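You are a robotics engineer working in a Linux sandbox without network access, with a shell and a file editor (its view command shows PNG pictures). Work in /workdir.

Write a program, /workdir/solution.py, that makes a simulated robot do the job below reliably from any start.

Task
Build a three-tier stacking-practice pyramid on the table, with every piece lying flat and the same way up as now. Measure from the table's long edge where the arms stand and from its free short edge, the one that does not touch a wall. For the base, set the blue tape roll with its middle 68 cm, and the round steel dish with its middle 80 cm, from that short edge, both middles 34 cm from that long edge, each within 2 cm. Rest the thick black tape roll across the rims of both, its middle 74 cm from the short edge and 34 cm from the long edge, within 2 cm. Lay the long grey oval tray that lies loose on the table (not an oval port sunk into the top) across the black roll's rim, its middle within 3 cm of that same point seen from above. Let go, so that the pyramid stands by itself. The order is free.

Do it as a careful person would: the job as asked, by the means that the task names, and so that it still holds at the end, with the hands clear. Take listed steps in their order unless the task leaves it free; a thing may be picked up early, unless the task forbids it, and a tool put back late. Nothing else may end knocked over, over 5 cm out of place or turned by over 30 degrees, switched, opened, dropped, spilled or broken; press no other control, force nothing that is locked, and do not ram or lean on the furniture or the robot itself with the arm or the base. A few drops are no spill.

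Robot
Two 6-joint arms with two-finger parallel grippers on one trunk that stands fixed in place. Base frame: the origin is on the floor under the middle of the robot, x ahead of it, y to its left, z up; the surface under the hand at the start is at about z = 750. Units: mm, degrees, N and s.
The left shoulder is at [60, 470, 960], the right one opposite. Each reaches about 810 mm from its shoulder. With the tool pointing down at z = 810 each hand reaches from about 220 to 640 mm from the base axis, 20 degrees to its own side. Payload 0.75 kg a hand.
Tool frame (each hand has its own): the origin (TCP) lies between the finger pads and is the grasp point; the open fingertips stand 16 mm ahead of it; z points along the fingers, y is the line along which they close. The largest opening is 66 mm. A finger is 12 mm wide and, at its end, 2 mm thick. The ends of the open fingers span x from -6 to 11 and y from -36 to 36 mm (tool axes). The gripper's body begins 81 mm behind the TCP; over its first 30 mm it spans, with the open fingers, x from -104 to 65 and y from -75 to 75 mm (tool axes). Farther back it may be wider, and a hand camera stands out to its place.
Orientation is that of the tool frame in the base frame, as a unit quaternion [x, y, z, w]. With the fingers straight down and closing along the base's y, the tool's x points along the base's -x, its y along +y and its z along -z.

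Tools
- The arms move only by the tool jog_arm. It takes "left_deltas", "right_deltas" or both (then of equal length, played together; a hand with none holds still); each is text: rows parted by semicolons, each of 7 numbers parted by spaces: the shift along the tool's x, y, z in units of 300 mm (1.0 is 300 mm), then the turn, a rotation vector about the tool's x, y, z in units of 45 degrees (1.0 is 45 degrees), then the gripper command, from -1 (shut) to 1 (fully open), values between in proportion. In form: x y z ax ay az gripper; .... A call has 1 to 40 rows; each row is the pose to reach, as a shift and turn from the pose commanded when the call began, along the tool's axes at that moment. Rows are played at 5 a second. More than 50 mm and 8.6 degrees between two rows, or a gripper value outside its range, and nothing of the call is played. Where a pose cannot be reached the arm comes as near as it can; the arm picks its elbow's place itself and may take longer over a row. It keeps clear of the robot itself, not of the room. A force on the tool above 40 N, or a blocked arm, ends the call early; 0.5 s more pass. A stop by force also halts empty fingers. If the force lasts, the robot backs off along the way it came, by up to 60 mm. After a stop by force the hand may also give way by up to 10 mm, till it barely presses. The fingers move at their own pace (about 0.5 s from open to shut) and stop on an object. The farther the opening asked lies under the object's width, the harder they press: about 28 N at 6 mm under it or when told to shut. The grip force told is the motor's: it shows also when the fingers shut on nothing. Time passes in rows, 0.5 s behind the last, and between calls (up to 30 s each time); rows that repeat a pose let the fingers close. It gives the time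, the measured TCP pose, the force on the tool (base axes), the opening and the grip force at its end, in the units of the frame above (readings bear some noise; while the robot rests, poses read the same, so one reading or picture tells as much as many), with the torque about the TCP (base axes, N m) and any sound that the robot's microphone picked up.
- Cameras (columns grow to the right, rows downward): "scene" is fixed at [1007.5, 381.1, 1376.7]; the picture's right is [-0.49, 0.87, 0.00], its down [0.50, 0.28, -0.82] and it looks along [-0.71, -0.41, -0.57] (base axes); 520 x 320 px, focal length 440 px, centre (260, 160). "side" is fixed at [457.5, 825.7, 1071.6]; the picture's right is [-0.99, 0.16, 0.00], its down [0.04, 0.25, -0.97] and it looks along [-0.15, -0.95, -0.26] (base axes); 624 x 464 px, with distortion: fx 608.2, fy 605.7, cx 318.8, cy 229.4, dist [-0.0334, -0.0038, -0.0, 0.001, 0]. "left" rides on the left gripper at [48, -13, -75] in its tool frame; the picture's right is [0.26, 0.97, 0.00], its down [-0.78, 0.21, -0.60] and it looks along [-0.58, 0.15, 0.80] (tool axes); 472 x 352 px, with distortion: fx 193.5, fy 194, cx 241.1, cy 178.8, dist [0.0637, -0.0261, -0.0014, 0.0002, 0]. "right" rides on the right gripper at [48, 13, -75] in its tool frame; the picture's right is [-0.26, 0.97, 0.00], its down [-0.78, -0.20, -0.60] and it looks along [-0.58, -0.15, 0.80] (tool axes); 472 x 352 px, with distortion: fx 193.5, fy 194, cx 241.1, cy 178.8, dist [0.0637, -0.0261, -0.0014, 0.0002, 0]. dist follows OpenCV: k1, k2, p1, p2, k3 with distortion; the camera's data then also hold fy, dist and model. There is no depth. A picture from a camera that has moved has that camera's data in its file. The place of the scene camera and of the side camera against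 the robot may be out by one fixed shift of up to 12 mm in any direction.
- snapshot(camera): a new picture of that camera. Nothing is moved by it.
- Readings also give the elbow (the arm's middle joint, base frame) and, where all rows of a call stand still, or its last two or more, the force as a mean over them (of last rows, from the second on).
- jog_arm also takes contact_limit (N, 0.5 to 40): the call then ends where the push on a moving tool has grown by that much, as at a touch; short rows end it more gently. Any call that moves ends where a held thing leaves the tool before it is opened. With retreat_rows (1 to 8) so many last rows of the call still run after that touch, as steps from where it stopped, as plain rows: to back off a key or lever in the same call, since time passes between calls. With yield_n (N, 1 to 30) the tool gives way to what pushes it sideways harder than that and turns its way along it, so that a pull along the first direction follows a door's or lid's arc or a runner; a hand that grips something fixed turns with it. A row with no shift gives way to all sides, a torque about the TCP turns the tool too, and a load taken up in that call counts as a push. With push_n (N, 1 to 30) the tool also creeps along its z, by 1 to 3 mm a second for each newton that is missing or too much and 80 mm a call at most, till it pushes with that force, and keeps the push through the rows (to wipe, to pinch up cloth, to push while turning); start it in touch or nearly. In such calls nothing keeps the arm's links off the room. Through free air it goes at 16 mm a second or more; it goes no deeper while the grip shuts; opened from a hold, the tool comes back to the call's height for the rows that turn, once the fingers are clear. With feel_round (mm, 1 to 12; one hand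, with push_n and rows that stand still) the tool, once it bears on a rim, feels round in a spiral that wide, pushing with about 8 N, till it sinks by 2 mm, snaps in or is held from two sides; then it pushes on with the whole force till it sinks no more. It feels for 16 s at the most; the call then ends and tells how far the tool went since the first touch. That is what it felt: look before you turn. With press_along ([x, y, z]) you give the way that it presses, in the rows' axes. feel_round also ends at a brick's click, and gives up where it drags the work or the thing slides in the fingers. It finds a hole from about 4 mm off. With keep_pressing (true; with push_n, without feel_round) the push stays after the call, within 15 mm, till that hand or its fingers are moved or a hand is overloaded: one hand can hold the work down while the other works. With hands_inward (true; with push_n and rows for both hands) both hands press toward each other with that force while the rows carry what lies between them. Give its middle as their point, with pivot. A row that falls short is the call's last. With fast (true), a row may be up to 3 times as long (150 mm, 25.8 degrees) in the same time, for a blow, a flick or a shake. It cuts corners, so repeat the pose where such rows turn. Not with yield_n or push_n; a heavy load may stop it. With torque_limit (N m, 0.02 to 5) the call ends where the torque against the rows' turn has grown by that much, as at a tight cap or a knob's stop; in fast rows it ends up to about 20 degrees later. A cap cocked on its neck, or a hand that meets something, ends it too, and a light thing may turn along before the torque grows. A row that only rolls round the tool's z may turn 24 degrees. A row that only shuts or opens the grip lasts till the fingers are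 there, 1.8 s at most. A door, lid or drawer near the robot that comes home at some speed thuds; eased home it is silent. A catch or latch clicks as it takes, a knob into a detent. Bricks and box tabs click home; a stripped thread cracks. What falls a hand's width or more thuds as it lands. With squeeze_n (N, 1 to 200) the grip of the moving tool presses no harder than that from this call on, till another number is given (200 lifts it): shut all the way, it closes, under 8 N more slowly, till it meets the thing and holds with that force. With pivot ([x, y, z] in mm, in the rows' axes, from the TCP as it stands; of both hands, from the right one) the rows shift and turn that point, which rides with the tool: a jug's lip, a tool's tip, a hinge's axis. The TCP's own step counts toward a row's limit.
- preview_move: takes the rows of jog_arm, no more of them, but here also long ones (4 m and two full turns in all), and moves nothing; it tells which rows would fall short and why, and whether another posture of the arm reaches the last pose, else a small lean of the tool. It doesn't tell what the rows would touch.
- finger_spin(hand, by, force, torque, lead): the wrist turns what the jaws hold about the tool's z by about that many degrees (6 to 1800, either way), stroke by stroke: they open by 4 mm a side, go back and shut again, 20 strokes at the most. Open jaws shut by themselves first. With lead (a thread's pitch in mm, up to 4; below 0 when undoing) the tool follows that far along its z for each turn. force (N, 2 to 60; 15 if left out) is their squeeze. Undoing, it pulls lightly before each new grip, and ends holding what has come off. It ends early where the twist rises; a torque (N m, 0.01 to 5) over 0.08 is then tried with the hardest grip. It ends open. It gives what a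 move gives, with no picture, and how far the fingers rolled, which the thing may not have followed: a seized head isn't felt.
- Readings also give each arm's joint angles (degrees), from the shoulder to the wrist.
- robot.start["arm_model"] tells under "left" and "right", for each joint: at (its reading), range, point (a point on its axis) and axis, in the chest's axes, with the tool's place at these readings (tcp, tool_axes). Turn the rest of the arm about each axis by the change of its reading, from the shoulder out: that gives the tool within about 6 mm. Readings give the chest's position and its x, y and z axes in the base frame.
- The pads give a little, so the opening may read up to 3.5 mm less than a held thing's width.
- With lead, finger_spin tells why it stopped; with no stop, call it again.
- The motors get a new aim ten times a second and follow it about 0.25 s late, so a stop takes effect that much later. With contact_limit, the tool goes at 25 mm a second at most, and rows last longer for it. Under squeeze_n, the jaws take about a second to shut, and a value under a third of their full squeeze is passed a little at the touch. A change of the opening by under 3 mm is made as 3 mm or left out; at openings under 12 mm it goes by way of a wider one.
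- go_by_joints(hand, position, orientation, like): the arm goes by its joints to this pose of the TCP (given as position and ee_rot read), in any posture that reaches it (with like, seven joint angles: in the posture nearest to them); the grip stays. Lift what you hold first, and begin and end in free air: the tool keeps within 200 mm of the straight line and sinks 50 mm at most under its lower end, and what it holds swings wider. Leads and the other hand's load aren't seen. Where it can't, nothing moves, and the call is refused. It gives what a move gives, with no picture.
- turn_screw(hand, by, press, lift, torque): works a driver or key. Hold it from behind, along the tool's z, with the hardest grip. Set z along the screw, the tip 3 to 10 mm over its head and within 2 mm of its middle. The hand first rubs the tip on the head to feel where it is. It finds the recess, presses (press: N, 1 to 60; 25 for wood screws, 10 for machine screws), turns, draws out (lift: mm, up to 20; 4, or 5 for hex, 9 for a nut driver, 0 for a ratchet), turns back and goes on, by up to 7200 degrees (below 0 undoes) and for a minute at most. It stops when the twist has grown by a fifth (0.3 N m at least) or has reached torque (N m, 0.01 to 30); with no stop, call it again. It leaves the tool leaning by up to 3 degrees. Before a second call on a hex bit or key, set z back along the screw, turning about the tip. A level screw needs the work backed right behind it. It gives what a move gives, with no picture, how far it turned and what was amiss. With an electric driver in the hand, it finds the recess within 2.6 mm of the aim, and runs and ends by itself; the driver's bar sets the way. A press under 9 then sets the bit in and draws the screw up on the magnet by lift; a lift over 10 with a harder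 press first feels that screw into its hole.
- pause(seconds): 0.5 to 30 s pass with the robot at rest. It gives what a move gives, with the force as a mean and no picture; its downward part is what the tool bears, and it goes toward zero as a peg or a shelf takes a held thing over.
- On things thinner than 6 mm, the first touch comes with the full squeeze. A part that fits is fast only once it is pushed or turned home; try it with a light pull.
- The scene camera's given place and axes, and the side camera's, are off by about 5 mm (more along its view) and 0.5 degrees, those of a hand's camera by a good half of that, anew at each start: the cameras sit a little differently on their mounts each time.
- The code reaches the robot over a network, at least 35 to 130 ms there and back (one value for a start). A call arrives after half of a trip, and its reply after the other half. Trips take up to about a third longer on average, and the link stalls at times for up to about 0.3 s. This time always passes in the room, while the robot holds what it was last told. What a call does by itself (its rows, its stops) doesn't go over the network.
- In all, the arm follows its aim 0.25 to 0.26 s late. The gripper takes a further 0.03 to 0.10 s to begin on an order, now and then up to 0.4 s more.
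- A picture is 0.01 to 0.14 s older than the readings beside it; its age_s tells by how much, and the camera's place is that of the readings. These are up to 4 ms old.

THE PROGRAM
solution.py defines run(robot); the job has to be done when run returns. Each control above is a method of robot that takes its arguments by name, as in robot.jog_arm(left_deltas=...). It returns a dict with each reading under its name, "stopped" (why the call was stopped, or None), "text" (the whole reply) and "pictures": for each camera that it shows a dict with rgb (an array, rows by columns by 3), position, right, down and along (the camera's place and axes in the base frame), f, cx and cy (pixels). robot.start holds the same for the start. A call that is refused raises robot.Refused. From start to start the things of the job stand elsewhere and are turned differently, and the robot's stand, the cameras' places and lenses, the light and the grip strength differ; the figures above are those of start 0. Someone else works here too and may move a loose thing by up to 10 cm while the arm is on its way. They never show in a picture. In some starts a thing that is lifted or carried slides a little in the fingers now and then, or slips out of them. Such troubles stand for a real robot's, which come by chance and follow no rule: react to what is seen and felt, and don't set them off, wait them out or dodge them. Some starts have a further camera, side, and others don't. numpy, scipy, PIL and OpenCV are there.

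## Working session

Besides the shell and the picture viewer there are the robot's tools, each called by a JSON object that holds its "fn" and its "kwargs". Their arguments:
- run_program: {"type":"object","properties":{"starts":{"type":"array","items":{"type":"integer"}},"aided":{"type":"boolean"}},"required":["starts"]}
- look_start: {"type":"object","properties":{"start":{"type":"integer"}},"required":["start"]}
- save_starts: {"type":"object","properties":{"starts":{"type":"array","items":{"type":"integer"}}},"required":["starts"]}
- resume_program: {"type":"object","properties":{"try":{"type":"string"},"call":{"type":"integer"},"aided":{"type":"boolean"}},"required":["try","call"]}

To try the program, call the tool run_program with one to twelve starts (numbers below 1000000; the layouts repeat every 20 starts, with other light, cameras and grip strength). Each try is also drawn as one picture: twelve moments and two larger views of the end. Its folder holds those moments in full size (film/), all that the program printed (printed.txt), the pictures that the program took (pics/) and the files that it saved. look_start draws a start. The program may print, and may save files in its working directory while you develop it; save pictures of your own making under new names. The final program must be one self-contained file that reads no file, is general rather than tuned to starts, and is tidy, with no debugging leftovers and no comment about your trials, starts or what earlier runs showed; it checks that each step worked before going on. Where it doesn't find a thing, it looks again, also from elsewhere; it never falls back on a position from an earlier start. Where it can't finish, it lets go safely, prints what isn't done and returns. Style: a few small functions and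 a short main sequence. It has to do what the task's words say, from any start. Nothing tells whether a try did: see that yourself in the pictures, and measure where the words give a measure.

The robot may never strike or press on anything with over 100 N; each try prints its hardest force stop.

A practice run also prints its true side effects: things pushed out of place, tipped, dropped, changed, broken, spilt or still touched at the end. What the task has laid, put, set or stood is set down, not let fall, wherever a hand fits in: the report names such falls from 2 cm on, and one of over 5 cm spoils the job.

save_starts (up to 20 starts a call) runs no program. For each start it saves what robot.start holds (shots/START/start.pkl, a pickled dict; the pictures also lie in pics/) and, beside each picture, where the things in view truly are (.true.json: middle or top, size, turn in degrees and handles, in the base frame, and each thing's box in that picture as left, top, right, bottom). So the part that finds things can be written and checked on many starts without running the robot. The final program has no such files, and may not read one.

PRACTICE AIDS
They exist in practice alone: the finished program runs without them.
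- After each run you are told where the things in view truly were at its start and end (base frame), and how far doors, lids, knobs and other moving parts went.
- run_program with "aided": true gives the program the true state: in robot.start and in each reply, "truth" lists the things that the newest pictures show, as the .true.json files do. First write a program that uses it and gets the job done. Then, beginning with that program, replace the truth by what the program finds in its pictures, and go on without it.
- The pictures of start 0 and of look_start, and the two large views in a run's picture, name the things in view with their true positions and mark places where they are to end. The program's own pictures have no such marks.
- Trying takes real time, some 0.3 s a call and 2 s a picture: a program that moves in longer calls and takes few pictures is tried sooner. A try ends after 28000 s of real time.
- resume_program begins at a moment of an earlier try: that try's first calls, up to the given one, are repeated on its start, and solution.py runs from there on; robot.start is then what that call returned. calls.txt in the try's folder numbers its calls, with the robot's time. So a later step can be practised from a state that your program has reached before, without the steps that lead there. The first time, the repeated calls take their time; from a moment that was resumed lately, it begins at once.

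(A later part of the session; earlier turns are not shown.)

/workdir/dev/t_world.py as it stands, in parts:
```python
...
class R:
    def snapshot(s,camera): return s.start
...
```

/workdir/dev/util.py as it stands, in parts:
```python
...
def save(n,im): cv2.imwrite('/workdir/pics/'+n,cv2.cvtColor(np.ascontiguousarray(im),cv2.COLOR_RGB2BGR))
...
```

```bash
cd /workdir && sed -n 520,1040p solution.py
```

```text
        rim = (self.pose(body)[2, 3] if body else TABLE_Z) + piece.height
        view = view.hiding(carry(place, hull_points(other)) for other, place in self.places(piece).items()
                           if place[2, 3] + other.height > rim + 10)
        if not body:
            return self.seek(view, piece, 0.65)
        if view.shown(piece, self.pose(body)) < 0.25:
            return False
        _, marks, share = view.fit_piece(piece, self.pose(body), 1.5 * self.leeway(view.camera, body))
        if share > 0.8:
            return self.accept(view, body, marks) or self.seek(view, piece, 0.8)
        return self.seek(view, piece, max(0.72, share + 0.15)) or share > 0.62 and self.accept(view, body, marks, 18)

    def study(self, view, but=None):
        """Measure all that a view shows, from the top tier down. Gives the pieces found."""
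        found = {piece for piece in PIECES[::-1] if piece is not but and self.locate(view, piece)}
        if self.corner:
            self.trace_edges(view)
        return found

    def bare_table(self, points):
        """Which points of a grid have been seen as bare table top."""
        for view in self.views:
            view.pose = self.pose(view.camera)
        return np.uint8(np.any([view.sample("bare", view.project(points)) > 0.99 for view in self.views], 0))

    def find_corner(self):
        """Place the corner where the bare table top ends, and measure both edges in the pictures so far."""
        points = table_points(np.arange(-50, 500, 3), np.arange(550, 1050, 3))
        bare = points[cv2.morphologyEx(self.bare_table(points), cv2.MORPH_OPEN, np.ones((11, 11))) > 0]
        if len(bare):
            guess = pose_of([bare[:, 0].min() - 7, bare[:, 1].max() + 7, TABLE_Z])
            self.corner = self.frame(guess, (0, 0, 0.25), (15, 15, 0))
            if min(sum(self.trace_edges(view) for view in self.views[::-1])) < 10:
                self.corner = None
        return self.corner is not None

    def trace_edges(self, view):
        """Measure the table's edges in a view. Gives the counts of marks on the short and on the long one."""
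        view.pose, corner = self.pose(view.camera), self.pose(self.corner)
        view = view.hiding([box_points(PLINTH, (6, 40, 2))]
                           + [carry(place, hull_points(piece)) for piece, place in self.places().items()])
        eye = carry(np.linalg.inv(corner), view.pose[:3, 3])
        outlines = [outline for outline in table_outlines(eye, 6 * view.focal[0]) if len(outline.points)]
        if outlines:
            _, marks, share = view.fit(outlines, corner, freedoms(corner, (0.5, 0.5, 1.5), (8, 8, 2)), (12, 8, 5, 3, 2))
            if share > 0.6 and self.accept(view, self.corner, marks):
                return (abs(marks.points[:, :2]) > BEVEL).sum(0)
        return np.zeros(2, int)


# ---------------------------------------------------------------- the arms

class Mishap(Exception):
    """A step did not go as planned."""


class Arm:
    """One arm. Its poses are true ones: what it reads, corrected by the errors estimated so far."""

    JOINTS = [0, 1, 3, 4, 5, 6]
    JOINT_ERRORS = np.array([1.2, 0.8, 0.8, 3.5, 1.5, 3.5])
    SLACK = np.array([0.08, 1.0, 0.45, 0.05, 0.2, 0.05])  # by this much friction makes each joint trail its command
    REACH = 598  # from the shoulder to the wrist

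    def __init__(self, world, side):
        self.world, self.side, self.reading = world, side, world.robot.start
        model, chest = self.reading["arm_model"][side], np.array(self.reading["chest position"])
        self.rest, self.limits, axes, points = (np.array(model[key])[self.JOINTS]
                                                for key in ("at", "range", "axis", "point"))
        self.screws, self.shoulder = hinges(axes, points + chest), points[1] + chest
        self.rest_pose = pose_of(model["tcp"] + chest, square(model["tool_axes"]))
        self.wrist = carry(np.linalg.inv(self.rest_pose), points[4] + chest)
        self.errors, self.mount, self.wobble = world.unknowns(12), world.unknowns(), world.unknowns()
        self.opening, self.lead = WIDE_OPEN, np.zeros(6)

    def read(self, name):
        return self.reading[f"{self.side}_{name}"]

    def holds(self):
        return self.opening == 0 and self.read("opening") > 0.7

    def joints(self):
        return np.array(self.read("joint angles"))[self.JOINTS]

    def forward(self, joints):
        move, screws = chain(self.screws, joints - self.rest)
        return move @ self.rest_pose, screws

    def frame(self, joints):
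        """The tool with its errors: a wobble that is new in each picture, the arm's stand, the joints' zeros."""
        pose, screws = self.forward(joints)
        screws = np.vstack([freedoms(pose, 0.25, 1.2), freedoms(pose_of(self.shoulder), 0.5, 5),
                            screws * self.JOINT_ERRORS[:, None]])
        return Frame(pose, screws, np.r_[self.wobble, self.errors])

    def pose(self, joints=None):
        return self.world.pose(self.frame(self.joints() if joints is None else joints))

    def solids(self):
        """Rough convex shapes round the fingers, the hand and the two long links."""
        tool, cube = self.pose(), box_points([[-40] * 3, [40] * 3], (2, 2, 2))
        shoulder, elbow, wrist = cube + self.shoulder, cube + self.read("elbow"), cube + carry(tool, self.wrist)
        links = [(shoulder, elbow), (elbow, wrist), (wrist, carry(tool, HAND_BASE))]
        return [*carry(tool, finger_points(self.read("opening"))), *map(np.vstack, links)]

    def stretch(self, poses):
        return np.linalg.norm(carry_all(poses, self.wrist[None])[:, 0] - self.shoulder, axis=1)

    def solve(self, goal):
        """The joint angles that bring the tool to a pose."""
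        joints = self.rest
        for _ in range(30):
            pose, screws = self.pose(joints), self.forward(joints)[1]
            shift, spin = (pose[:3, :3] @ part for part in difference(pose, goal))
            slope = np.hstack([screws[:, :3], screws[:, 3:] + np.cross(screws[:, :3], pose[:3, 3])])
            step = np.linalg.lstsq(slope.T, np.r_[np.radians(spin), shift], rcond=None)[0]
            joints = (joints + step * min(1, 25 / abs(step).max()) + 180) % 360 - 180
            if abs(step).max() < 0.03 and ((self.limits - joints[:, None]) * [-1, 1]).min() > 5:
                return joints
        raise Mishap(f"the {self.side} hand cannot reach its aim")

    def route(self, start, end):
        """Joint angles from one posture to another, in steps that make rows of a modest size."""
        poses = [self.forward(joints)[0] for joints in np.linspace(start, end, 9)]
        steps = np.linalg.norm([difference(*pair) for pair in zip(poses, poses[1:])], axis=2)
        return np.linspace(start, end, int(8 * (steps / (25, 6)).max()) + 2)

    def play(self, poses):
        """Make the moves from the first pose to the others. Tells whether they ran to their end."""
        rows = [np.r_[shift / 300, spin / 45, self.opening / 33 - 1]
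                for shift, spin in (difference(poses[0], pose) for pose in poses[1:])]
        text = ";".join(" ".join(f"{value:.5f}" for value in row) for row in rows)
        try:
            self.reading = self.world.robot.jog_arm(**{self.side + "_deltas": text})
        except self.world.robot.Refused as refusal:
            raise Mishap(f"a move of the {self.side} arm was refused ({refusal})") from refusal
        return not self.reading["stopped"]

    def set_opening(self, opening):
        self.opening = opening
        self.play([np.eye(4)] * 4)

    def step(self, aim):
        """Move the joints to these angles, with the command leading each in its direction of travel."""
        now = self.joints()
        way = np.sign(np.where(abs(aim - now) > 0.2, aim - now, self.lead))
        lead = way * np.maximum(way * self.lead, self.SLACK)
        route = [*self.route(now + self.lead, now + lead)[:-1], *self.route(now + lead, aim + lead), aim + lead]
        poses = [self.forward(joints)[0] for joints in route]
        if not all(self.play(poses[i:i + 26]) for i in range(0, len(poses) - 1, 25)):
            self.lead = np.zeros(6)
            raise Mishap(f"the {self.side} arm was {self.reading['stopped']}")
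        trail = np.where(abs(aim - now) > 6, 0, aim + lead - self.joints())
        self.lead = way * np.maximum(way * trail, self.SLACK)

    def go(self, goal, within=10.0):
        """Move to a pose, and correct as long as that helps. Gives the distance that is left."""
        error = np.inf
        for _ in range(4):
            self.step(self.solve(goal))
            shift, spin = np.linalg.norm(difference(self.pose(), goal), axis=1)
            before, error = error, max(shift, 2 * spin)
            if error < within or error > 0.7 * before or self.read("wrist_force")[2] > 18:
                break
        return shift

    def view(self):
        """A picture from the hand's camera, with the fingers masked."""
        view = View(self.world.robot.snapshot(camera=self.side)["pictures"][self.side])
        self.wobble = self.world.unknowns()
        tool, mount = self.frame(self.joints()), freedoms(view.pose, 0.35, 3)
        camera = Frame(view.pose, np.vstack([tool.screws, mount]), np.r_[tool.unknowns, self.mount])
        if self.side not in self.world.colours:
            self.find_fingers(view, tool.pose, Frame(view.pose, mount, self.mount))
        view.pose = self.world.pose(camera)
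        view = view.hiding(carry(self.pose(), finger_points(self.read("opening"))), 4)
        return self.world.add_view(self.side, view, camera)

    def find_fingers(self, view, tool, camera):
        """Measure how the camera sits against the fingers."""
        view = view.hiding([])
        view.camera = camera
        view.refer_to(view.hiding(carry(tool, finger_points(WIDE_OPEN)), 10).table_colour())
        outlines = finger_outlines(self.read("opening"))
        _, marks, share = view.fit(outlines, tool, freedoms(tool, 0.3, 3), (16, 12, 8, 5, 3, 2))
        if share > 0.5:
            self.world.accept(view, self.world.frame(tool, 0.2, 0.3), marks)


# ---------------------------------------------------------------- planning

# The grip is the tool's pose in the piece's frame; the spot is the piece's next pose in the corner's frame.
Plan = namedtuple("Plan", "piece arm grip spot")


class Relief:
    """A map of the heights of all that a hand has to keep clear of, with a piece that it takes from `place`."""

    CELL, CLUTTER = 4, 45
    GRID = table_points(np.arange(0, 900, CELL), np.arange(-700, 700, CELL))

    def __init__(self, world, piece, place):
        free = world.bare_table(self.GRID) | (beside(piece, place, self.GRID) < 15)
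        heights = TABLE_Z + self.CLUTTER * (1.0 - cv2.morphologyEx(free, cv2.MORPH_CLOSE, np.ones((3, 3))))
        heights[self.GRID[..., 0] < PLINTH[1, 0]] = PLINTH[1, 2] + 5
        for other, pose in sorted(world.places(piece).items(), key=lambda item: top(*item)):
            heights[beside(other, pose, self.GRID) < 2] = top(other, pose)
        self.heights = cv2.dilate(heights, np.ones((3, 3)))

    def clearance(self, poses, points):
        """For each pose, how far the lowest of the points that it carries is above what stands there."""
        points = carry_all(poses, points)
        cells = np.int32(np.round((points[..., 1::-1] - self.GRID[0, 0, 1::-1]) / self.CELL))
        rows, columns = np.moveaxis(np.clip(cells, 0, np.subtract(self.heights.shape, 1)), -1, 0)
        return (points[..., 2] - self.heights[rows, columns]).min(1)


def overhead(tool):
    """The pose, back along the fingers, from which a hand closes in and to which it withdraws."""
    return backed(tool, max(40, (tool[2, 3] - TABLE_Z - 180) / tool[2, 2]))


def grips(piece):
    """Ways to pinch a piece's wall, leaning along it more or less, with the cost of each."""
    poses, costs = [], []
    wall = zip(*oval(piece.wall, piece.half, piece.height - piece.depth / 2, 11))
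    for (point, normal), side, lean in product(wall, (0, 180), (0, 10, 20, 30, 40)):
        off_centre = abs(point[0]) if piece.half else 0
        if off_centre < 40:
            pinch = pose_of(point) @ turn("z", np.degrees(np.arctan2(-normal[0], normal[1]))) @ turn("x", -piece.flare)
            poses.append(pinch @ turn("z", side) @ turn("y", 180 - lean) @ pose_of(-pinch_point(piece)))
            costs.append(lean + lean ** 2 / 100 + off_centre)
    return np.array(poses), np.array(costs)


def strain(arm, relief, piece, tools):
    """The cost of having the open hand at each pose; infinite where it has no room or cannot reach."""
    stretch = arm.stretch(tools)
    outward = tools[:, :2, 3] - arm.shoulder[:2]
    facing = -(tools[:, :2, 0] * outward).sum(1) / np.linalg.norm(outward, axis=1)
    cost = (np.maximum(stretch - 500, 0) / 15) ** 2 + 3 * (1 - facing)
    cost[(stretch > arm.REACH - 10) | (facing < -0.85)] = np.inf
    for grow, price in ((0, np.inf), (10, 15)):
        open_to = np.isfinite(cost)
        cost[open_to] += np.where(relief.clearance(tools[open_to], hand_points(piece.opening, grow)) < 1, price, 0)
    return cost


def feasible(arm, grip, ends):
    """Whether an arm reaches both ends of a move and the poses above them, without a half turn of a joint."""
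    height = max(end[2, 3] for end in ends) + 60
    try:
        postures = [arm.solve(tool) for end in ends
                    for tool in (end @ grip, overhead(end @ grip), raised(end, height - end[2, 3]) @ grip)]
    except Mishap:
        return False
    return np.ptp(postures, axis=0).max() < 170


def plan_move(world, relief, piece, goal, tried):
    """The easiest way to bring a piece to a goal with one hand, or None. Grips that were tried count as harder."""
    place, (poses, costs), options = world.place(piece), grips(piece), []
    for plan in tried:
        costs += 20 * (plan.piece is piece) * (np.linalg.norm(poses[:, :3, 3] - plan.grip[:3, 3], axis=1) < 20)
    for arm in world.arms:
        taking = costs + strain(arm, relief, piece, place @ poses)
        usable = np.isfinite(taking)
        for angle in range(-135, 136, 15) if usable.any() else ():
            target = goal @ turn("z", heading(place) + angle)
            total = taking[usable] + strain(arm, relief, piece, target @ poses[usable]) + abs(angle) / 20
            options += [(cost, arm, grip, target) for cost, grip in zip(total, poses[usable]) if cost < np.inf]
    for _, arm, grip, target in sorted(options, key=lambda option: option[0])[:60]:
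        if feasible(arm, grip, (place, target)):
            return Plan(piece, arm, grip, world.as_spot(target))
    return None


def in_place(world, piece):
    """Whether a piece lies flat at its goal. One that bears another is not disturbed for a trifle."""
    if piece not in world.bodies or not world.corner:
        return False
    offset = np.linalg.inv(world.goal(piece)) @ world.place(piece)
    leeway = 14 if piece is TRAY or world.lying_on(piece) else 9
    return np.hypot(*offset[:2, 3]) < leeway and abs(offset[2, 3]) < 9 and tilt(offset) < 7


def in_the_way(world, piece):
    """The pieces that have to go before this one can be placed, the uppermost last."""
    strays = [other for other, place in world.places(piece).items()
              if not in_place(world, other) and overlap(piece, world.goal(piece), other, place, 8)]
    return sorted(world.lying_on(piece) + strays, key=lambda other: world.place(other)[2, 3])


def spare_places(world, relief, piece):
    """Free places on the table, clear of the pyramid's site, those in easy reach of both arms first."""
    points = table_points(np.arange(240, 500, 20), np.arange(-300, 301, 20)).reshape(-1, 3)
    poses = np.array([pose_of(point) for point in sorted(points, key=lambda p: np.hypot(p[0] - 250, 2 * p[1]))])
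    room = piece.radius + piece.half + 12
    free = relief.clearance(poses, np.vstack([oval(radius, 0, 1, 10)[0] for radius in np.linspace(10, room, 5)])) > 0
    for base in (BLUE, DISH):
        free &= beside(base, world.goal(base), poses[:, :3, 3]) > room + 15
    return poses[free][:12]


def next_plan(world, tried):
    """The next move: a piece to its goal, or else to a spare place, to clear the way or to change hands."""
    wrong = [piece for piece in PIECES if not in_place(world, piece)]
    piece = min(wrong, key=lambda piece: (piece.level, len(in_the_way(world, piece))))
    goals = [world.goal(piece)]
    if in_the_way(world, piece):
        piece, goals = in_the_way(world, piece)[-1], []
    while world.lying_on(piece):
        piece = world.lying_on(piece)[0]
    relief = Relief(world, piece, world.place(piece))
    for goal in [*goals, *spare_places(world, relief, piece)]:
        plan = plan_move(world, relief, piece, goal, tried)
        if plan:
            return plan
    del world.bodies[piece]
    raise Mishap(f"no hand can get at the {piece.name}")


# ---------------------------------------------------------------- the job

def post(x, y, z, yaw, lean=0):
    """A pose to look from: the hand points down and leans toward the side that its camera faces."""
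    return pose_of((x, y, z)) @ turn("z", yaw) @ turn("y", 180 - lean)


REST = {"left": post(340, 390, 1070, -80, 10), "right": post(340, -390, 1070, 80, 10)}
SITE_POSTS = {side: [post(320, 160 * sign, 1040, 0, -10), post(380, 120 * sign, 1020, -90 * sign),
                     post(400, 160 * sign, 1020, -10 * sign, 10)] for side, sign in (("left", 1), ("right", -1))}
CORNER_POSTS = [post(350, 400, 1080, 0, -10), post(330, 560, 1050, 70, 10),
                post(310, 640, 1050, 130, 15), post(280, 660, 950, 130, 22)]


def look_from(arm, pose, within=40):
    arm.go(pose, within)
    return arm.world.study(arm.view())


def look_round(arm, outward=0):
    """Look at the table from a hand's posts, ending at rest. Gives the pieces seen."""
    shift = pose_of([0, outward * np.sign(arm.shoulder[1]), 0])
    return set().union(*(look_from(arm, pose) for pose in (*shift @ SITE_POSTS[arm.side], REST[arm.side])))


def survey(world):
    """Find the pieces and the table's corner, from enough sides to learn the errors of both arms."""
    left, right = world.arms
    world.study(world.scene_view())
    look_round(right)
    look_round(left)
    for shift in ((0, 0, 0), (-50, -40, 0), (60, 50, 0)):
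        for pose in CORNER_POSTS:
            look_from(left, pose_of(shift) @ pose)
        if world.find_corner():
            left.go(REST["left"], 40)
            return
    raise Mishap("the table's corner was not found")


def find_pieces(world, seen):
    """Look until each piece has been seen: near its last place, then anywhere. One may be hidden under another."""
    covered = {piece: world.bodies[piece] for piece in world.bodies if world.lying_on(piece)}
    for outward in (0, 40, 220):
        for arm in (None, *world.arms):
            seen = seen | (look_round(arm, outward) if arm else world.study(world.scene_view()))
            if len(seen) == len(PIECES):
                return
        world.bodies = {piece: world.bodies[piece] for piece in seen}
    world.bodies = {**covered, **world.bodies}
    for piece in set(PIECES) - seen:
        if piece not in covered or not world.lying_on(piece):
            raise Mishap(f"the {piece.name} is not to be seen")


def grasp(world, plan):
    """Close in on a piece's wall, looking again on the way, and pinch it."""
    piece, arm, grip, _ = plan
    planned = world.place(piece)

    def moved(limit):
        return (np.linalg.norm(difference(planned, world.place(piece)), axis=1) > (limit, 10)).any()

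    for stand_off, within in ((overhead, 15), (lambda tool: backed(tool, piece.depth + 28), 8)):
        if piece not in look_from(arm, stand_off(world.place(piece) @ grip), within) or moved(15):
            raise Mishap(f"the {piece.name} is not where it was")
    planned = world.place(piece)
    arm.set_opening(piece.opening)
    short = arm.go(planned @ grip, 2.5)
    world.study(arm.view())
    if short > 7 or moved(10):
        raise Mishap(f"the fingers did not get round the {piece.name}")
    arm.set_opening(0)
    if not arm.holds():
        raise Mishap(f"the fingers shut beside the {piece.name}")


def look_at_load(world, arm, piece, hold):
    """The pose of a held piece in the tool's frame. It may have turned and slid about the pinch since `hold`."""
    if not arm.holds():
        raise Mishap(f"the {piece.name} has slipped out")
    view, tool = arm.view(), arm.pose()
    screws = freedoms(tool @ pose_of(pinch_point(piece)), (6, 5, 2), (1.5, 1, 3.5))

    def merit(fit):
        change = np.linalg.norm(difference(tool @ hold, fit.pose))
        return fit.share + np.log1p(len(fit.marks.points)) / 10 - change / 150

    best = max((view.fit_piece(piece, tool @ hold, screws, (droop, swing, 0, 0, 0, slide))
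                for droop, swing, slide in product((0, -1, 1, -2, 2), (0, -1.4, 1.4), (0, 1.7))), key=merit)
    if best.share > 0.55 and len(best.marks.points) > 14:
        hold = np.linalg.inv(tool) @ best.pose
    world.study(view.hiding([carry(tool @ hold, hull_points(piece, 4))]), but=piece)
    return hold


def carry_over(relief, arm, piece, hold, target):
    """Bring the load above its target in short legs, and keep it as low as the things on the way allow."""
    start = arm.pose() @ hold
    way = between(start, raised(target, start[2, 3] - target[2, 3]), 10, 5) @ np.linalg.inv(hold)
    points = np.vstack([carry(hold, hull_points(piece, 12)), hand_points(20)])
    rises = np.maximum.accumulate(np.maximum(30 - relief.clearance(way, points), 0))
    risen = 0
    for leg in np.array_split(np.arange(len(way)), len(way) // 10 + 1):
        rise = rises[leg[-1]]
        if rise > risen + 5:
            arm.go(raised(arm.pose(), rise - risen), 8)
        arm.go(raised(way[leg[-1]], rise), 8)
        risen = rise


def check_site(world, arm, piece, hold, target):
    """Make sure that nothing at the target has been moved while the load was on its way."""
    nearby = {other: place for other, place in world.places().items() if overlap(piece, target, other, place, 0)}
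    world.study(world.scene_view().hiding([carry(arm.pose() @ hold, hull_points(piece, 4))]), but=piece)
    for other, place in world.places().items():
        if other in nearby and np.linalg.norm(difference(nearby[other], place)[0]) > 12:
            raise Mishap(f"the {other.name} has moved")
        if other not in nearby and overlap(piece, target, other, place, -3):
            raise Mishap(f"the {other.name} is in the way")


def deliver(world, relief, plan, hold):
    """Carry the load to its spot and lower it until it stands."""
    piece, arm, _, spot = plan
    hold = look_at_load(world, arm, piece, hold)
    carry_over(relief, arm, piece, hold, world.at(spot))
    check_site(world, arm, piece, hold, world.at(spot))
    hold = look_at_load(world, arm, piece, hold)
    arm.go(raised(world.at(spot), -2.5) @ np.linalg.inv(hold), 2.5)
    world.put(piece, world.at(spot))


def transfer(world, plan):
    """Take a piece and set it down: at its spot or, failing that, where it was or right below the hand."""
    piece, arm, _, _ = plan
    grasp(world, plan)
    origin = world.place(piece)
    hold = np.linalg.inv(arm.pose()) @ origin
    del world.bodies[piece]
    arm.go(raised(arm.pose(), 42), 8)
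    for spot in (plan.spot, world.as_spot(origin)):
        try:
            deliver(world, Relief(world, piece, origin), plan._replace(spot=spot), hold)
            return
        except Mishap as mishap:
            if not arm.holds():
                raise
            print(f"Putting the {piece.name} back: {mishap}.")
    gap = Relief(world, piece, origin).clearance(arm.pose()[None], carry(hold, hull_points(piece)))[0]
    arm.go(raised(arm.pose(), -max(gap, 0)), 4)


def withdraw(plan):
    """Let go, draw the fingers out, look at the result and go to rest. Gives the pieces seen."""
    piece, arm, _, _ = plan
    arm.set_opening(max(arm.opening, piece.opening))
    seen = set()
    for _ in range(3):
        with suppress(Mishap):
            arm.go(backed(arm.pose(), piece.depth + 30), 12)
            break
    arm.opening = WIDE_OPEN
    with suppress(Mishap):
        seen = look_from(arm, overhead(arm.pose()))
    arm.go(REST[arm.side], 40)
    return seen


def build(world):
    """Move piece after piece until the pictures show all of them in place."""
    tried, seen = [], set()
    for _ in range(18):
        find_pieces(world, seen)
        if all(in_place(world, piece) for piece in PIECES):
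            return
        plan = None
        try:
            plan = next_plan(world, tried)
            tried.append(plan)
            transfer(world, plan)
        except Mishap as mishap:
            print(f"Looking again: {mishap}.")
        seen = withdraw(plan) if plan else set().union(*map(look_round, world.arms))
    raise Mishap("too many attempts have failed")


def run(robot):
    world = World(robot)
    try:
        survey(world)
        build(world)
        print("The pyramid stands.")
    except (Mishap, robot.Refused) as mishap:
        undone = [piece.name for piece in PIECES if not in_place(world, piece)]
        print(f"Stopped: {mishap}. Not in place: {', '.join(undone)}.")
```

View /workdir/runs/016_start5126/film.png

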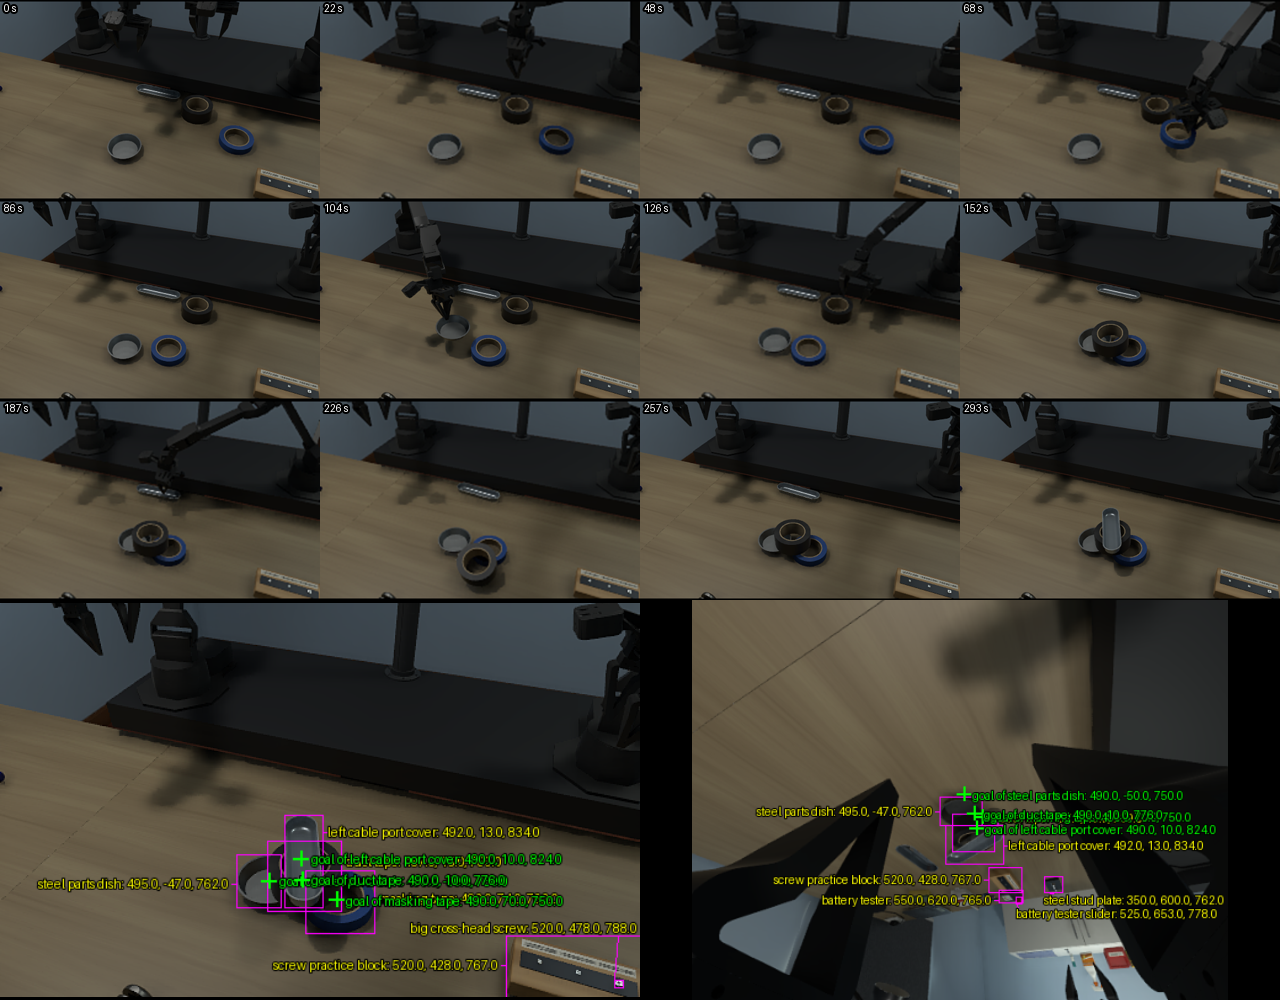

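```bash
cd /workdir && cut -c1-170 runs/016_start5126/calls.txt | sed -n 85,200p; ls runs/016_start5126/pics | grep scene.png; cat runs/016_start5189/printed.txt
```

```text
85 131.9 s snapshot
86 134.2 s jog_arm
87 135.4 s jog_arm
88 137.3 s jog_arm
89 139.1 s jog_arm
90 139.2 s snapshot
91 139.4 s snapshot
92 141.3 s jog_arm
93 142.5 s jog_arm
94 143.9 s jog_arm
95 145.5 s jog_arm
96 147.1 s jog_arm
97 147.2 s snapshot
98 151.9 s jog_arm
99 152.0 s snapshot
100 158.0 s jog_arm
101 159.0 s jog_arm
102 159.3 s snapshot
103 161.4 s jog_arm
104 161.5 s snapshot
105 163.0 s jog_arm
106 164.4 s jog_arm
107 165.6 s jog_arm
108 165.7 s snapshot
109 166.9 s jog_arm
110 168.4 s jog_arm
111 170.4 s jog_arm
112 170.5 s snapshot
113 176.2 s jog_arm
114 177.0 s jog_arm
115 177.1 s snapshot
116 183.1 s jog_arm
117 183.2 s snapshot
118 185.2 s jog_arm
119 185.3 s snapshot
120 186.8 s jog_arm
121 188.2 s jog_arm
122 189.4 s jog_arm
123 189.5 s snapshot
124 191.0 s jog_arm
125 192.4 s jog_arm
126 192.7 s snapshot
127 194.3 s jog_arm
128 195.9 s jog_arm
129 197.7 s jog_arm
130 199.3 s jog_arm
131 200.9 s jog_arm
132 202.8 s jog_arm
133 202.8 s snapshot
134 203.4 s snapshot
135 205.1 s jog_arm
136 206.9 s jog_arm
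137 208.8 s jog_arm
138 210.6 s jog_arm
139 212.4 s jog_arm
140 212.4 s snapshot
141 212.6 s snapshot
142 215.4 s jog_arm
143 216.6 s jog_arm
144 218.0 s jog_arm
145 219.5 s jog_arm
146 222.1 s jog_arm
147 222.2 s snapshot
148 226.5 s jog_arm
149 226.6 s snapshot
150 231.2 s jog_arm
151 231.3 s snapshot
152 233.2 s jog_arm
153 233.3 s snapshot
154 234.7 s jog_arm
155 236.3 s jog_arm
156 236.5 s snapshot
157 237.9 s jog_arm
158 239.3 s jog_arm
159 240.5 s jog_arm
160 240.8 s snapshot
161 242.7 s jog_arm
162 244.3 s jog_arm
163 244.4 s snapshot
164 244.6 s snapshot
165 246.2 s jog_arm
166 247.4 s jog_arm
167 249.0 s jog_arm
168 250.8 s jog_arm
169 252.7 s jog_arm
170 252.7 s snapshot
171 257.0 s jog_arm
172 257.1 s snapshot
173 261.5 s jog_arm
174 261.6 s snapshot
175 263.7 s jog_arm
176 263.8 s snapshot
177 265.2 s jog_arm
178 266.6 s jog_arm
179 267.9 s jog_arm
180 268.0 s snapshot
181 269.4 s jog_arm
182 270.8 s jog_arm
183 271.1 s snapshot
184 273.0 s jog_arm
185 274.6 s jog_arm
186 275.8 s jog_arm
187 277.4 s jog_arm
188 279.1 s jog_arm
189 280.7 s jog_arm
190 280.8 s snapshot
191 281.1 s snapshot
192 282.8 s jog_arm
193 284.2 s jog_arm
194 285.6 s jog_arm
195 287.4 s jog_arm
196 287.5 s snapshot
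197 292.5 s jog_arm
198 292.7 s snapshot
000_scene.png
001_scene.png
035_scene.png
052_scene.png
063_scene.png
080_scene.png
092_scene.png
109_scene.png
119_scene.png
137_scene.png
157_scene.png
164_scene.png
174_scene.png
189_scene.png
198_scene.png
217_scene.png
225_scene.png
Looking again: the blue tape roll is not where it was.
The pyramid stands.
```

```bash
cd /workdir && ls runs/016_start5126/pics | grep png | sed -n 36,70p | tr '\n' ' '; python - <<'E'
from PIL import Image, ImageDraw
import glob,os
d='runs/016_start5126/pics/'
names=[os.path.basename(p) for p in sorted(glob.glob(d+'*.png')) if 134<=int(os.path.basename(p)[:3])<=175]
print(names)
W,H=400,290
im=Image.new('RGB',(W*4,H*((len(names)+3)//4)))
for i,n in enumerate(names):
    a=Image.open(d+n).convert('RGB').point(lambda v:min(255,int(v*1.5)))
    a.thumbnail((W,H))
    ImageDraw.Draw(a).text((3,3),n,fill=(255,255,0))
    im.paste(a,((i%4)*W,(i//4)*H))
im.save('/tmp/m5126.png')
E
```

```text
097_left.png 100_left.png 103_left.png 109_scene.png 110_left.png 117_left.png 119_scene.png 122_left.png 125_left.png 129_left.png 134_left.png 137_scene.png 139_left.png 141_left.png 146_left.png 149_left.png 157_scene.png 158_left.png 164_scene.png 165_left.png 171_left.png 174_scene.png 176_left.png 178_left.png 181_left.png 186_left.png 189_scene.png 190_left.png 196_left.png 198_scene.png 200_right.png 202_right.png 206_right.png 210_right.png 217_scene.png ['134_left.png', '137_scene.png', '139_left.png', '141_left.png', '146_left.png', '149_left.png', '157_scene.png', '158_left.png', '164_scene.png', '165_left.png', '171_left.png', '174_scene.png']
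```

View /tmp/m5126.png

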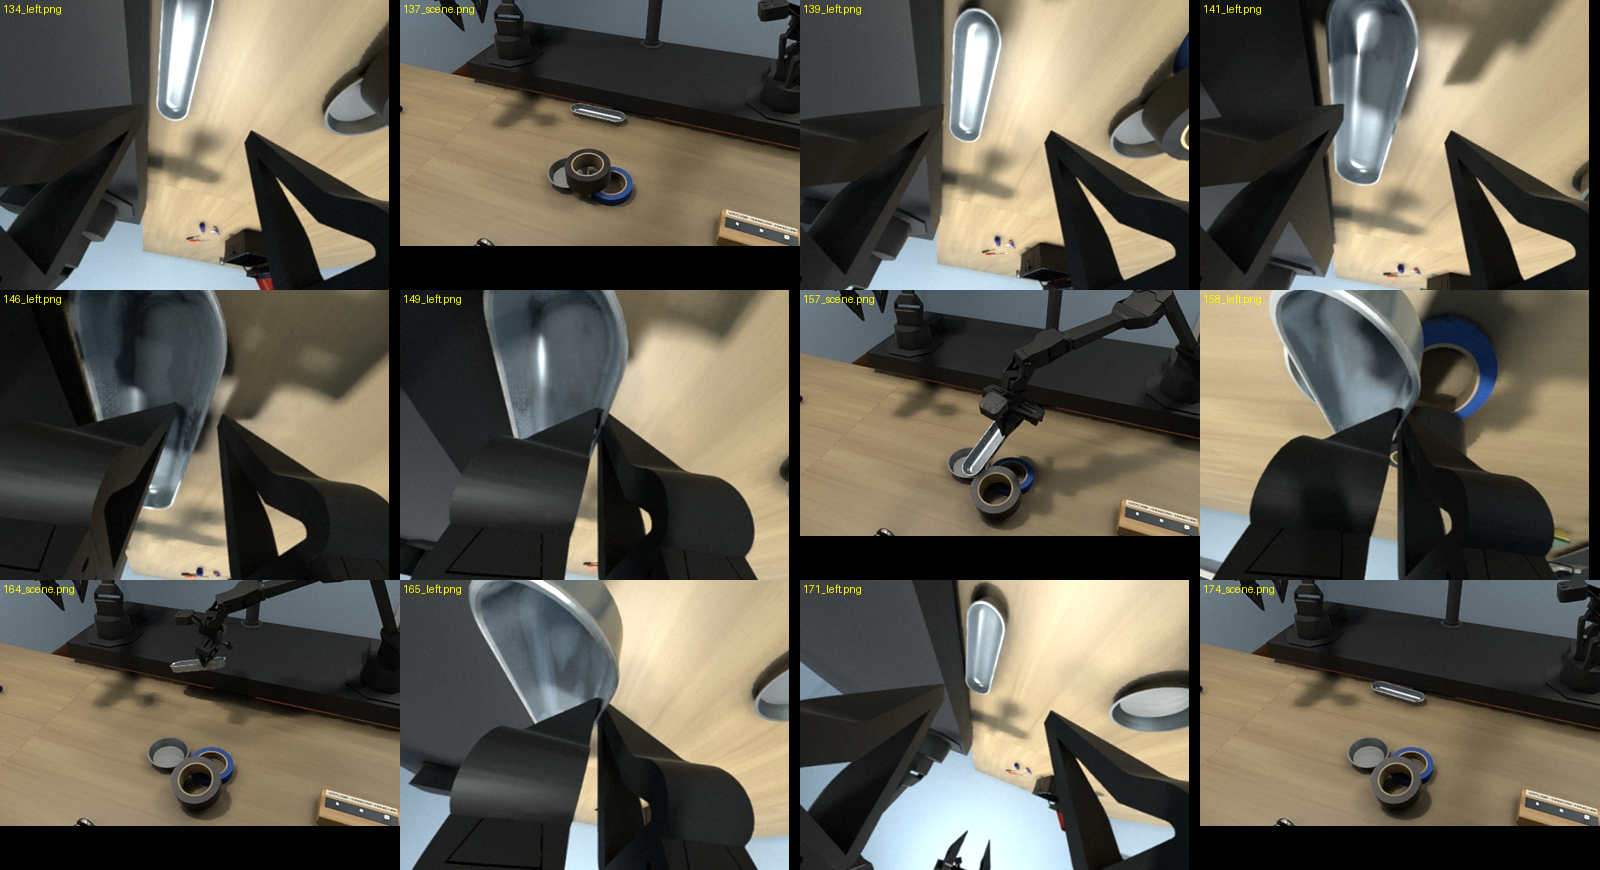

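```bash
cd /workdir && cat dev/build.py && cat > solution.py <<'E'
def run(robot):
    s = robot.start
    print({k: s[k] for k in s if k.startswith("left_") })
    for cam in ("scene", "side", "left"):
        try:
            r = robot.snapshot(camera=cam)
        except robot.Refused as e:
            print(e); continue
        if cam == "scene":
            for t in r.get("truth", []):
                if any(w in t.get("name", "") for w in ("cover", "tape", "dish")):
                    print(t)
E
```

```text
import sys
parts=['p1_vision.py','p2_world.py','p3_arm.py','p4_plan.py','p5_job.py']
import os
src=''.join(open('/workdir/dev/'+p).read() for p in parts if os.path.exists('/workdir/dev/'+p))
mode=sys.argv[1] if len(sys.argv)>1 else 'lib'
if mode=='final':
    src=''.join(l for l in src.splitlines(True) if '#DEV' not in l)
    open('/workdir/solution.py','w').write(src)
else:
    src+=open('/workdir/dev/devlib.py').read()
    open('/workdir/dev/sol.py','w').write(src)
    if mode=='dev': open('/workdir/solution.py','w').write(src+open('/workdir/dev/tail.py').read())
print(len(src.splitlines()),'lines')
```

{"fn": "resume_program", "kwargs": {"try": "016_start5126", "call": 129, "aided": true}}

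```text
start 5126: the program ran to its end; ended at 198 s after 3 calls; force stops 0; side effects: port cover left is still touched; picture: runs/017_start5126/film.png
truly, at the start (base frame, mm): masking tape middle [370.0, 268.0, 762.0], turned -90.0 degrees; left table side top [550.0, 10.0, 750.0], turned -90.0 degrees; steel parts dish middle [532.0, -66.0, 762.0], turned 76.0 degrees; duct tape middle [276.0, 108.0, 774.0], turned 5.0 degrees; left cable port cover middle [218.0, -70.0, 761.0], turned -90.0 degrees
truly, at the end (base frame, mm): masking tape middle [492.0, 71.0, 762.0], turned -93.0 degrees; left table side top [550.0, 10.0, 750.0], turned -90.0 degrees; steel parts dish middle [495.0, -47.0, 762.0], turned 73.0 degrees; duct tape middle [496.0, 11.0, 799.0], turned 5.0 degrees; left cable port cover middle [356.0, -26.0, 798.0], turned -54.0 degrees; slotted screw middle [520.0, 378.0, 787.0], turned to 1080.0 degrees (shut 0.0, open 1080.0)
truly, parts that move: slotted screw turns from 0 (shut) to 1080 (open) degrees: 1080 at the start, 1080 to 1080 on the way, 1080 at the end; big cross-head screw turns from 0 (shut) to 1080 (open) degrees: 1080 at the start, 1080 to 1080 on the way, 1080 at the end; test box switch turns from -9 (shut) to 9 (open) degrees: -9 at the start, -9 to -9 on the way, -9 at the end
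{'left_position': [359.0, 10.1, 829.2], 'left_ee_rot': [0.454, 0.886, -0.068, 0.07], 'left_wrist_force': [-9.4, 13.0, 1.8], 'left_wrist_torque': [0.33, 0.27, -0.02], 'left_opening': 1.7, 'left_gripper_force': 20.1, 'left_joint angles': [55.9, 40.1, 0.0, 74.7, 3.7, 54.6, -0.3], 'left_elbow': [194.0, 271.8, 1150.8]}
{'name': 'masking tape', 'centre': [492.0, 71.0, 762.0], 'size': [112.0, 112.0, 25.0], 'yaw': -93.0, 'tilt': 0, 'foot_top_z': [750.0, 775.0]}
{'name': 'steel parts dish', 'centre': [495.0, -47.0, 762.0], 'size': [105.0, 102.0, 24.0], 'yaw': 73.0, 'tilt': 0, 'foot_top_z': [750.0, 774.0]}
{'name': 'duct tape', 'centre': [496.0, 11.0, 799.0], 'size': [115.0, 115.0, 48.0], 'yaw': 5.0, 'tilt': 1, 'foot_top_z': [774.0, 824.0]}
{'name': 'left cable port cover', 'centre': [356.0, -26.0, 798.0], 'size': [189.0, 54.0, 23.0], 'yaw': -54.0, 'tilt': 26, 'foot_top_z': [745.0, 851.0]}
```

{"fn": "resume_program", "kwargs": {"try": "016_start5126", "call": 126, "aided": true}}

```text
start 5126: the program ran to its end; ended at 193 s after 3 calls; force stops 0; side effects: port cover left is still touched; picture: runs/018_start5126/film.png
truly, at the start (base frame, mm): masking tape middle [370.0, 268.0, 762.0], turned -90.0 degrees; left table side top [550.0, 10.0, 750.0], turned -90.0 degrees; steel parts dish middle [532.0, -66.0, 762.0], turned 76.0 degrees; duct tape middle [276.0, 108.0, 774.0], turned 5.0 degrees; left cable port cover middle [218.0, -70.0, 761.0], turned -90.0 degrees
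truly, at the end (base frame, mm): masking tape middle [492.0, 71.0, 762.0], turned -93.0 degrees; left table side top [550.0, 10.0, 750.0], turned -90.0 degrees; steel parts dish middle [495.0, -47.0, 762.0], turned 73.0 degrees; duct tape middle [496.0, 11.0, 799.0], turned 5.0 degrees; left cable port cover middle [220.0, -70.0, 798.0], turned -90.0 degrees
truly, parts that move: slotted screw turns from 0 (shut) to 1080 (open) degrees: 1080 at the start, 1080 to 1080 on the way, 1080 at the end; big cross-head screw turns from 0 (shut) to 1080 (open) degrees: 1080 at the start, 1080 to 1080 on the way, 1080 at the end; test box switch turns from -9 (shut) to 9 (open) degrees: -9 at the start, -9 to -9 on the way, -9 at the end
{'left_position': [243.6, -39.4, 810.5], 'left_ee_rot': [0.721, 0.688, -0.07, 0.041], 'left_wrist_force': [0.5, 0.8, -9.4], 'left_wrist_torque': [-0.43, -0.11, 0.05], 'left_opening': 1.7, 'left_gripper_force': 19.8, 'left_joint angles': [68.1, 42.6, 0.0, 73.7, 6.8, 56.6, -28.0], 'left_elbow': [152.1, 241.0, 1141.0]}
{'name': 'masking tape', 'centre': [492.0, 71.0, 762.0], 'size': [112.0, 112.0, 25.0], 'yaw': -93.0, 'tilt': 0, 'foot_top_z': [750.0, 775.0]}
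{'name': 'steel parts dish', 'centre': [495.0, -47.0, 762.0], 'size': [105.0, 102.0, 24.0], 'yaw': 73.0, 'tilt': 0, 'foot_top_z': [750.0, 774.0]}
{'name': 'duct tape', 'centre': [496.0, 11.0, 799.0], 'size': [115.0, 115.0, 48.0], 'yaw': 5.0, 'tilt': 1, 'foot_top_z': [774.0, 824.0]}
{'name': 'left cable port cover', 'centre': [220.0, -70.0, 798.0], 'size': [189.0, 54.0, 23.0], 'yaw': -90.0, 'tilt': 9, 'foot_top_z': [777.0, 818.0]}
```

{"fn": "resume_program", "kwargs": {"try": "016_start5126", "call": 124, "aided": true}}

```text
start 5126: the program ran to its end; ended at 191 s after 3 calls; force stops 0; side effects: port cover left is still touched; picture: runs/019_start5126/film.png
truly, at the start (base frame, mm): masking tape middle [370.0, 268.0, 762.0], turned -90.0 degrees; left table side top [550.0, 10.0, 750.0], turned -90.0 degrees; steel parts dish middle [532.0, -66.0, 762.0], turned 76.0 degrees; duct tape middle [276.0, 108.0, 774.0], turned 5.0 degrees; left cable port cover middle [218.0, -70.0, 761.0], turned -90.0 degrees
truly, at the end (base frame, mm): masking tape middle [492.0, 71.0, 762.0], turned -93.0 degrees; left table side top [550.0, 10.0, 750.0], turned -90.0 degrees; steel parts dish middle [495.0, -47.0, 762.0], turned 73.0 degrees; duct tape middle [496.0, 11.0, 799.0], turned 5.0 degrees; left cable port cover middle [219.0, -72.0, 764.0], turned -90.0 degrees
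truly, parts that move: slotted screw turns from 0 (shut) to 1080 (open) degrees: 1080 at the start, 1080 to 1080 on the way, 1080 at the end; big cross-head screw turns from 0 (shut) to 1080 (open) degrees: 1080 at the start, 1080 to 1080 on the way, 1080 at the end; test box switch turns from -9 (shut) to 9 (open) degrees: -9 at the start, -9 to -9 on the way, -9 at the end
{'left_position': [243.1, -41.1, 773.9], 'left_ee_rot': [0.721, 0.688, -0.075, 0.045], 'left_wrist_force': [4.3, -9.6, -4.1], 'left_mean force': [5.22, -12.09, -3.94], 'left_wrist_torque': [-0.15, 0.11, -0.05], 'left_opening': 1.7, 'left_gripper_force': 19.5, 'left_joint angles': [68.0, 46.1, 0.0, 74.8, 7.9, 51.4, -29.2], 'left_elbow': [156.0, 231.0, 1124.9]}
{'name': 'masking tape', 'centre': [492.0, 71.0, 762.0], 'size': [112.0, 112.0, 25.0], 'yaw': -93.0, 'tilt': 0, 'foot_top_z': [750.0, 775.0]}
{'name': 'steel parts dish', 'centre': [495.0, -47.0, 762.0], 'size': [105.0, 102.0, 24.0], 'yaw': 73.0, 'tilt': 0, 'foot_top_z': [750.0, 774.0]}
{'name': 'duct tape', 'centre': [496.0, 11.0, 799.0], 'size': [115.0, 115.0, 48.0], 'yaw': 5.0, 'tilt': 1, 'foot_top_z': [774.0, 824.0]}
{'name': 'left cable port cover', 'centre': [219.0, -72.0, 764.0], 'size': [189.0, 54.0, 23.0], 'yaw': -90.0, 'tilt': 7, 'foot_top_z': [749.0, 778.0]}
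```

{"fn": "resume_program", "kwargs": {"try": "016_start5126", "call": 130, "aided": true}}

```text
start 5126: the program ran to its end; ended at 200 s after 3 calls; force stops 0; side effects: port cover left is still touched; picture: runs/020_start5126/film.png
truly, at the start (base frame, mm): masking tape middle [370.0, 268.0, 762.0], turned -90.0 degrees; left table side top [550.0, 10.0, 750.0], turned -90.0 degrees; steel parts dish middle [532.0, -66.0, 762.0], turned 76.0 degrees; duct tape middle [276.0, 108.0, 774.0], turned 5.0 degrees; left cable port cover middle [218.0, -70.0, 761.0], turned -90.0 degrees
truly, at the end (base frame, mm): masking tape middle [492.0, 71.0, 762.0], turned -93.0 degrees; left table side top [550.0, 10.0, 750.0], turned -90.0 degrees; steel parts dish middle [495.0, -47.0, 762.0], turned 73.0 degrees; duct tape middle [496.0, 11.0, 799.0], turned 5.0 degrees; left cable port cover middle [356.0, -25.0, 847.0], turned -54.0 degrees; slotted screw middle [520.0, 378.0, 787.0], turned to 1080.0 degrees (shut 0.0, open 1080.0)
truly, parts that move: slotted screw turns from 0 (shut) to 1080 (open) degrees: 1080 at the start, 1080 to 1080 on the way, 1080 at the end
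{'left_position': [359.6, 11.2, 876.3], 'left_ee_rot': [0.451, 0.888, -0.066, 0.064], 'left_wrist_force': [-0.6, 0.0, -9.0], 'left_wrist_torque': [-0.35, -0.18, 0.03], 'left_opening': 1.7, 'left_gripper_force': 20.1, 'left_joint angles': [55.7, 36.8, 0.0, 71.1, 3.4, 62.2, 0.4], 'left_elbow': [188.0, 281.8, 1164.8]}
{'name': 'masking tape', 'centre': [492.0, 71.0, 762.0], 'size': [112.0, 112.0, 25.0], 'yaw': -93.0, 'tilt': 0, 'foot_top_z': [750.0, 775.0]}
{'name': 'steel parts dish', 'centre': [495.0, -47.0, 762.0], 'size': [105.0, 102.0, 24.0], 'yaw': 73.0, 'tilt': 0, 'foot_top_z': [750.0, 774.0]}
{'name': 'duct tape', 'centre': [496.0, 11.0, 799.0], 'size': [115.0, 115.0, 48.0], 'yaw': 5.0, 'tilt': 1, 'foot_top_z': [774.0, 824.0]}
{'name': 'left cable port cover', 'centre': [356.0, -25.0, 847.0], 'size': [189.0, 54.0, 23.0], 'yaw': -54.0, 'tilt': 24, 'foot_top_z': [797.0, 897.0]}
```

{"fn": "resume_program", "kwargs": {"try": "016_start5126", "call": 131, "aided": true}}

```text
start 5126: the program ran to its end; ended at 201 s after 3 calls; force stops 0; side effects: port cover left is still touched; picture: runs/021_start5126/film.png
truly, at the start (base frame, mm): masking tape middle [370.0, 268.0, 762.0], turned -90.0 degrees; left table side top [550.0, 10.0, 750.0], turned -90.0 degrees; steel parts dish middle [532.0, -66.0, 762.0], turned 76.0 degrees; duct tape middle [276.0, 108.0, 774.0], turned 5.0 degrees; left cable port cover middle [218.0, -70.0, 761.0], turned -90.0 degrees
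truly, at the end (base frame, mm): masking tape middle [492.0, 71.0, 762.0], turned -93.0 degrees; left table side top [550.0, 10.0, 750.0], turned -90.0 degrees; steel parts dish middle [495.0, -47.0, 762.0], turned 73.0 degrees; duct tape middle [511.0, 24.0, 799.0], turned 11.0 degrees; left cable port cover middle [418.0, -6.0, 846.0], turned -37.0 degrees; slotted screw middle [520.0, 378.0, 787.0], turned to 1080.0 degrees (shut 0.0, open 1080.0); screw practice block middle [520.0, 428.0, 767.0], turned -90.0 degrees
truly, parts that move: slotted screw turns from 0 (shut) to 1080 (open) degrees: 1080 at the start, 1080 to 1080 on the way, 1080 at the end
{'left_position': [409.6, 29.8, 875.7], 'left_ee_rot': [0.313, 0.945, -0.058, 0.081], 'left_wrist_force': [-12.8, 14.4, -1.3], 'left_wrist_torque': [-0.14, -0.01, -0.03], 'left_opening': 1.7, 'left_gripper_force': 20.1, 'left_joint angles': [51.3, 38.9, 0.0, 67.5, 0.6, 62.2, 14.5], 'left_elbow': [207.0, 286.8, 1155.8]}
{'name': 'masking tape', 'centre': [492.0, 71.0, 762.0], 'size': [112.0, 112.0, 25.0], 'yaw': -93.0, 'tilt': 0, 'foot_top_z': [750.0, 775.0]}
{'name': 'steel parts dish', 'centre': [495.0, -47.0, 762.0], 'size': [105.0, 102.0, 24.0], 'yaw': 73.0, 'tilt': 0, 'foot_top_z': [750.0, 774.0]}
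{'name': 'duct tape', 'centre': [511.0, 24.0, 799.0], 'size': [115.0, 115.0, 48.0], 'yaw': 11.0, 'tilt': 1, 'foot_top_z': [774.0, 824.0]}
{'name': 'left cable port cover', 'centre': [417.0, -6.0, 846.0], 'size': [189.0, 54.0, 23.0], 'yaw': -37.0, 'tilt': 23, 'foot_top_z': [797.0, 895.0]}
```

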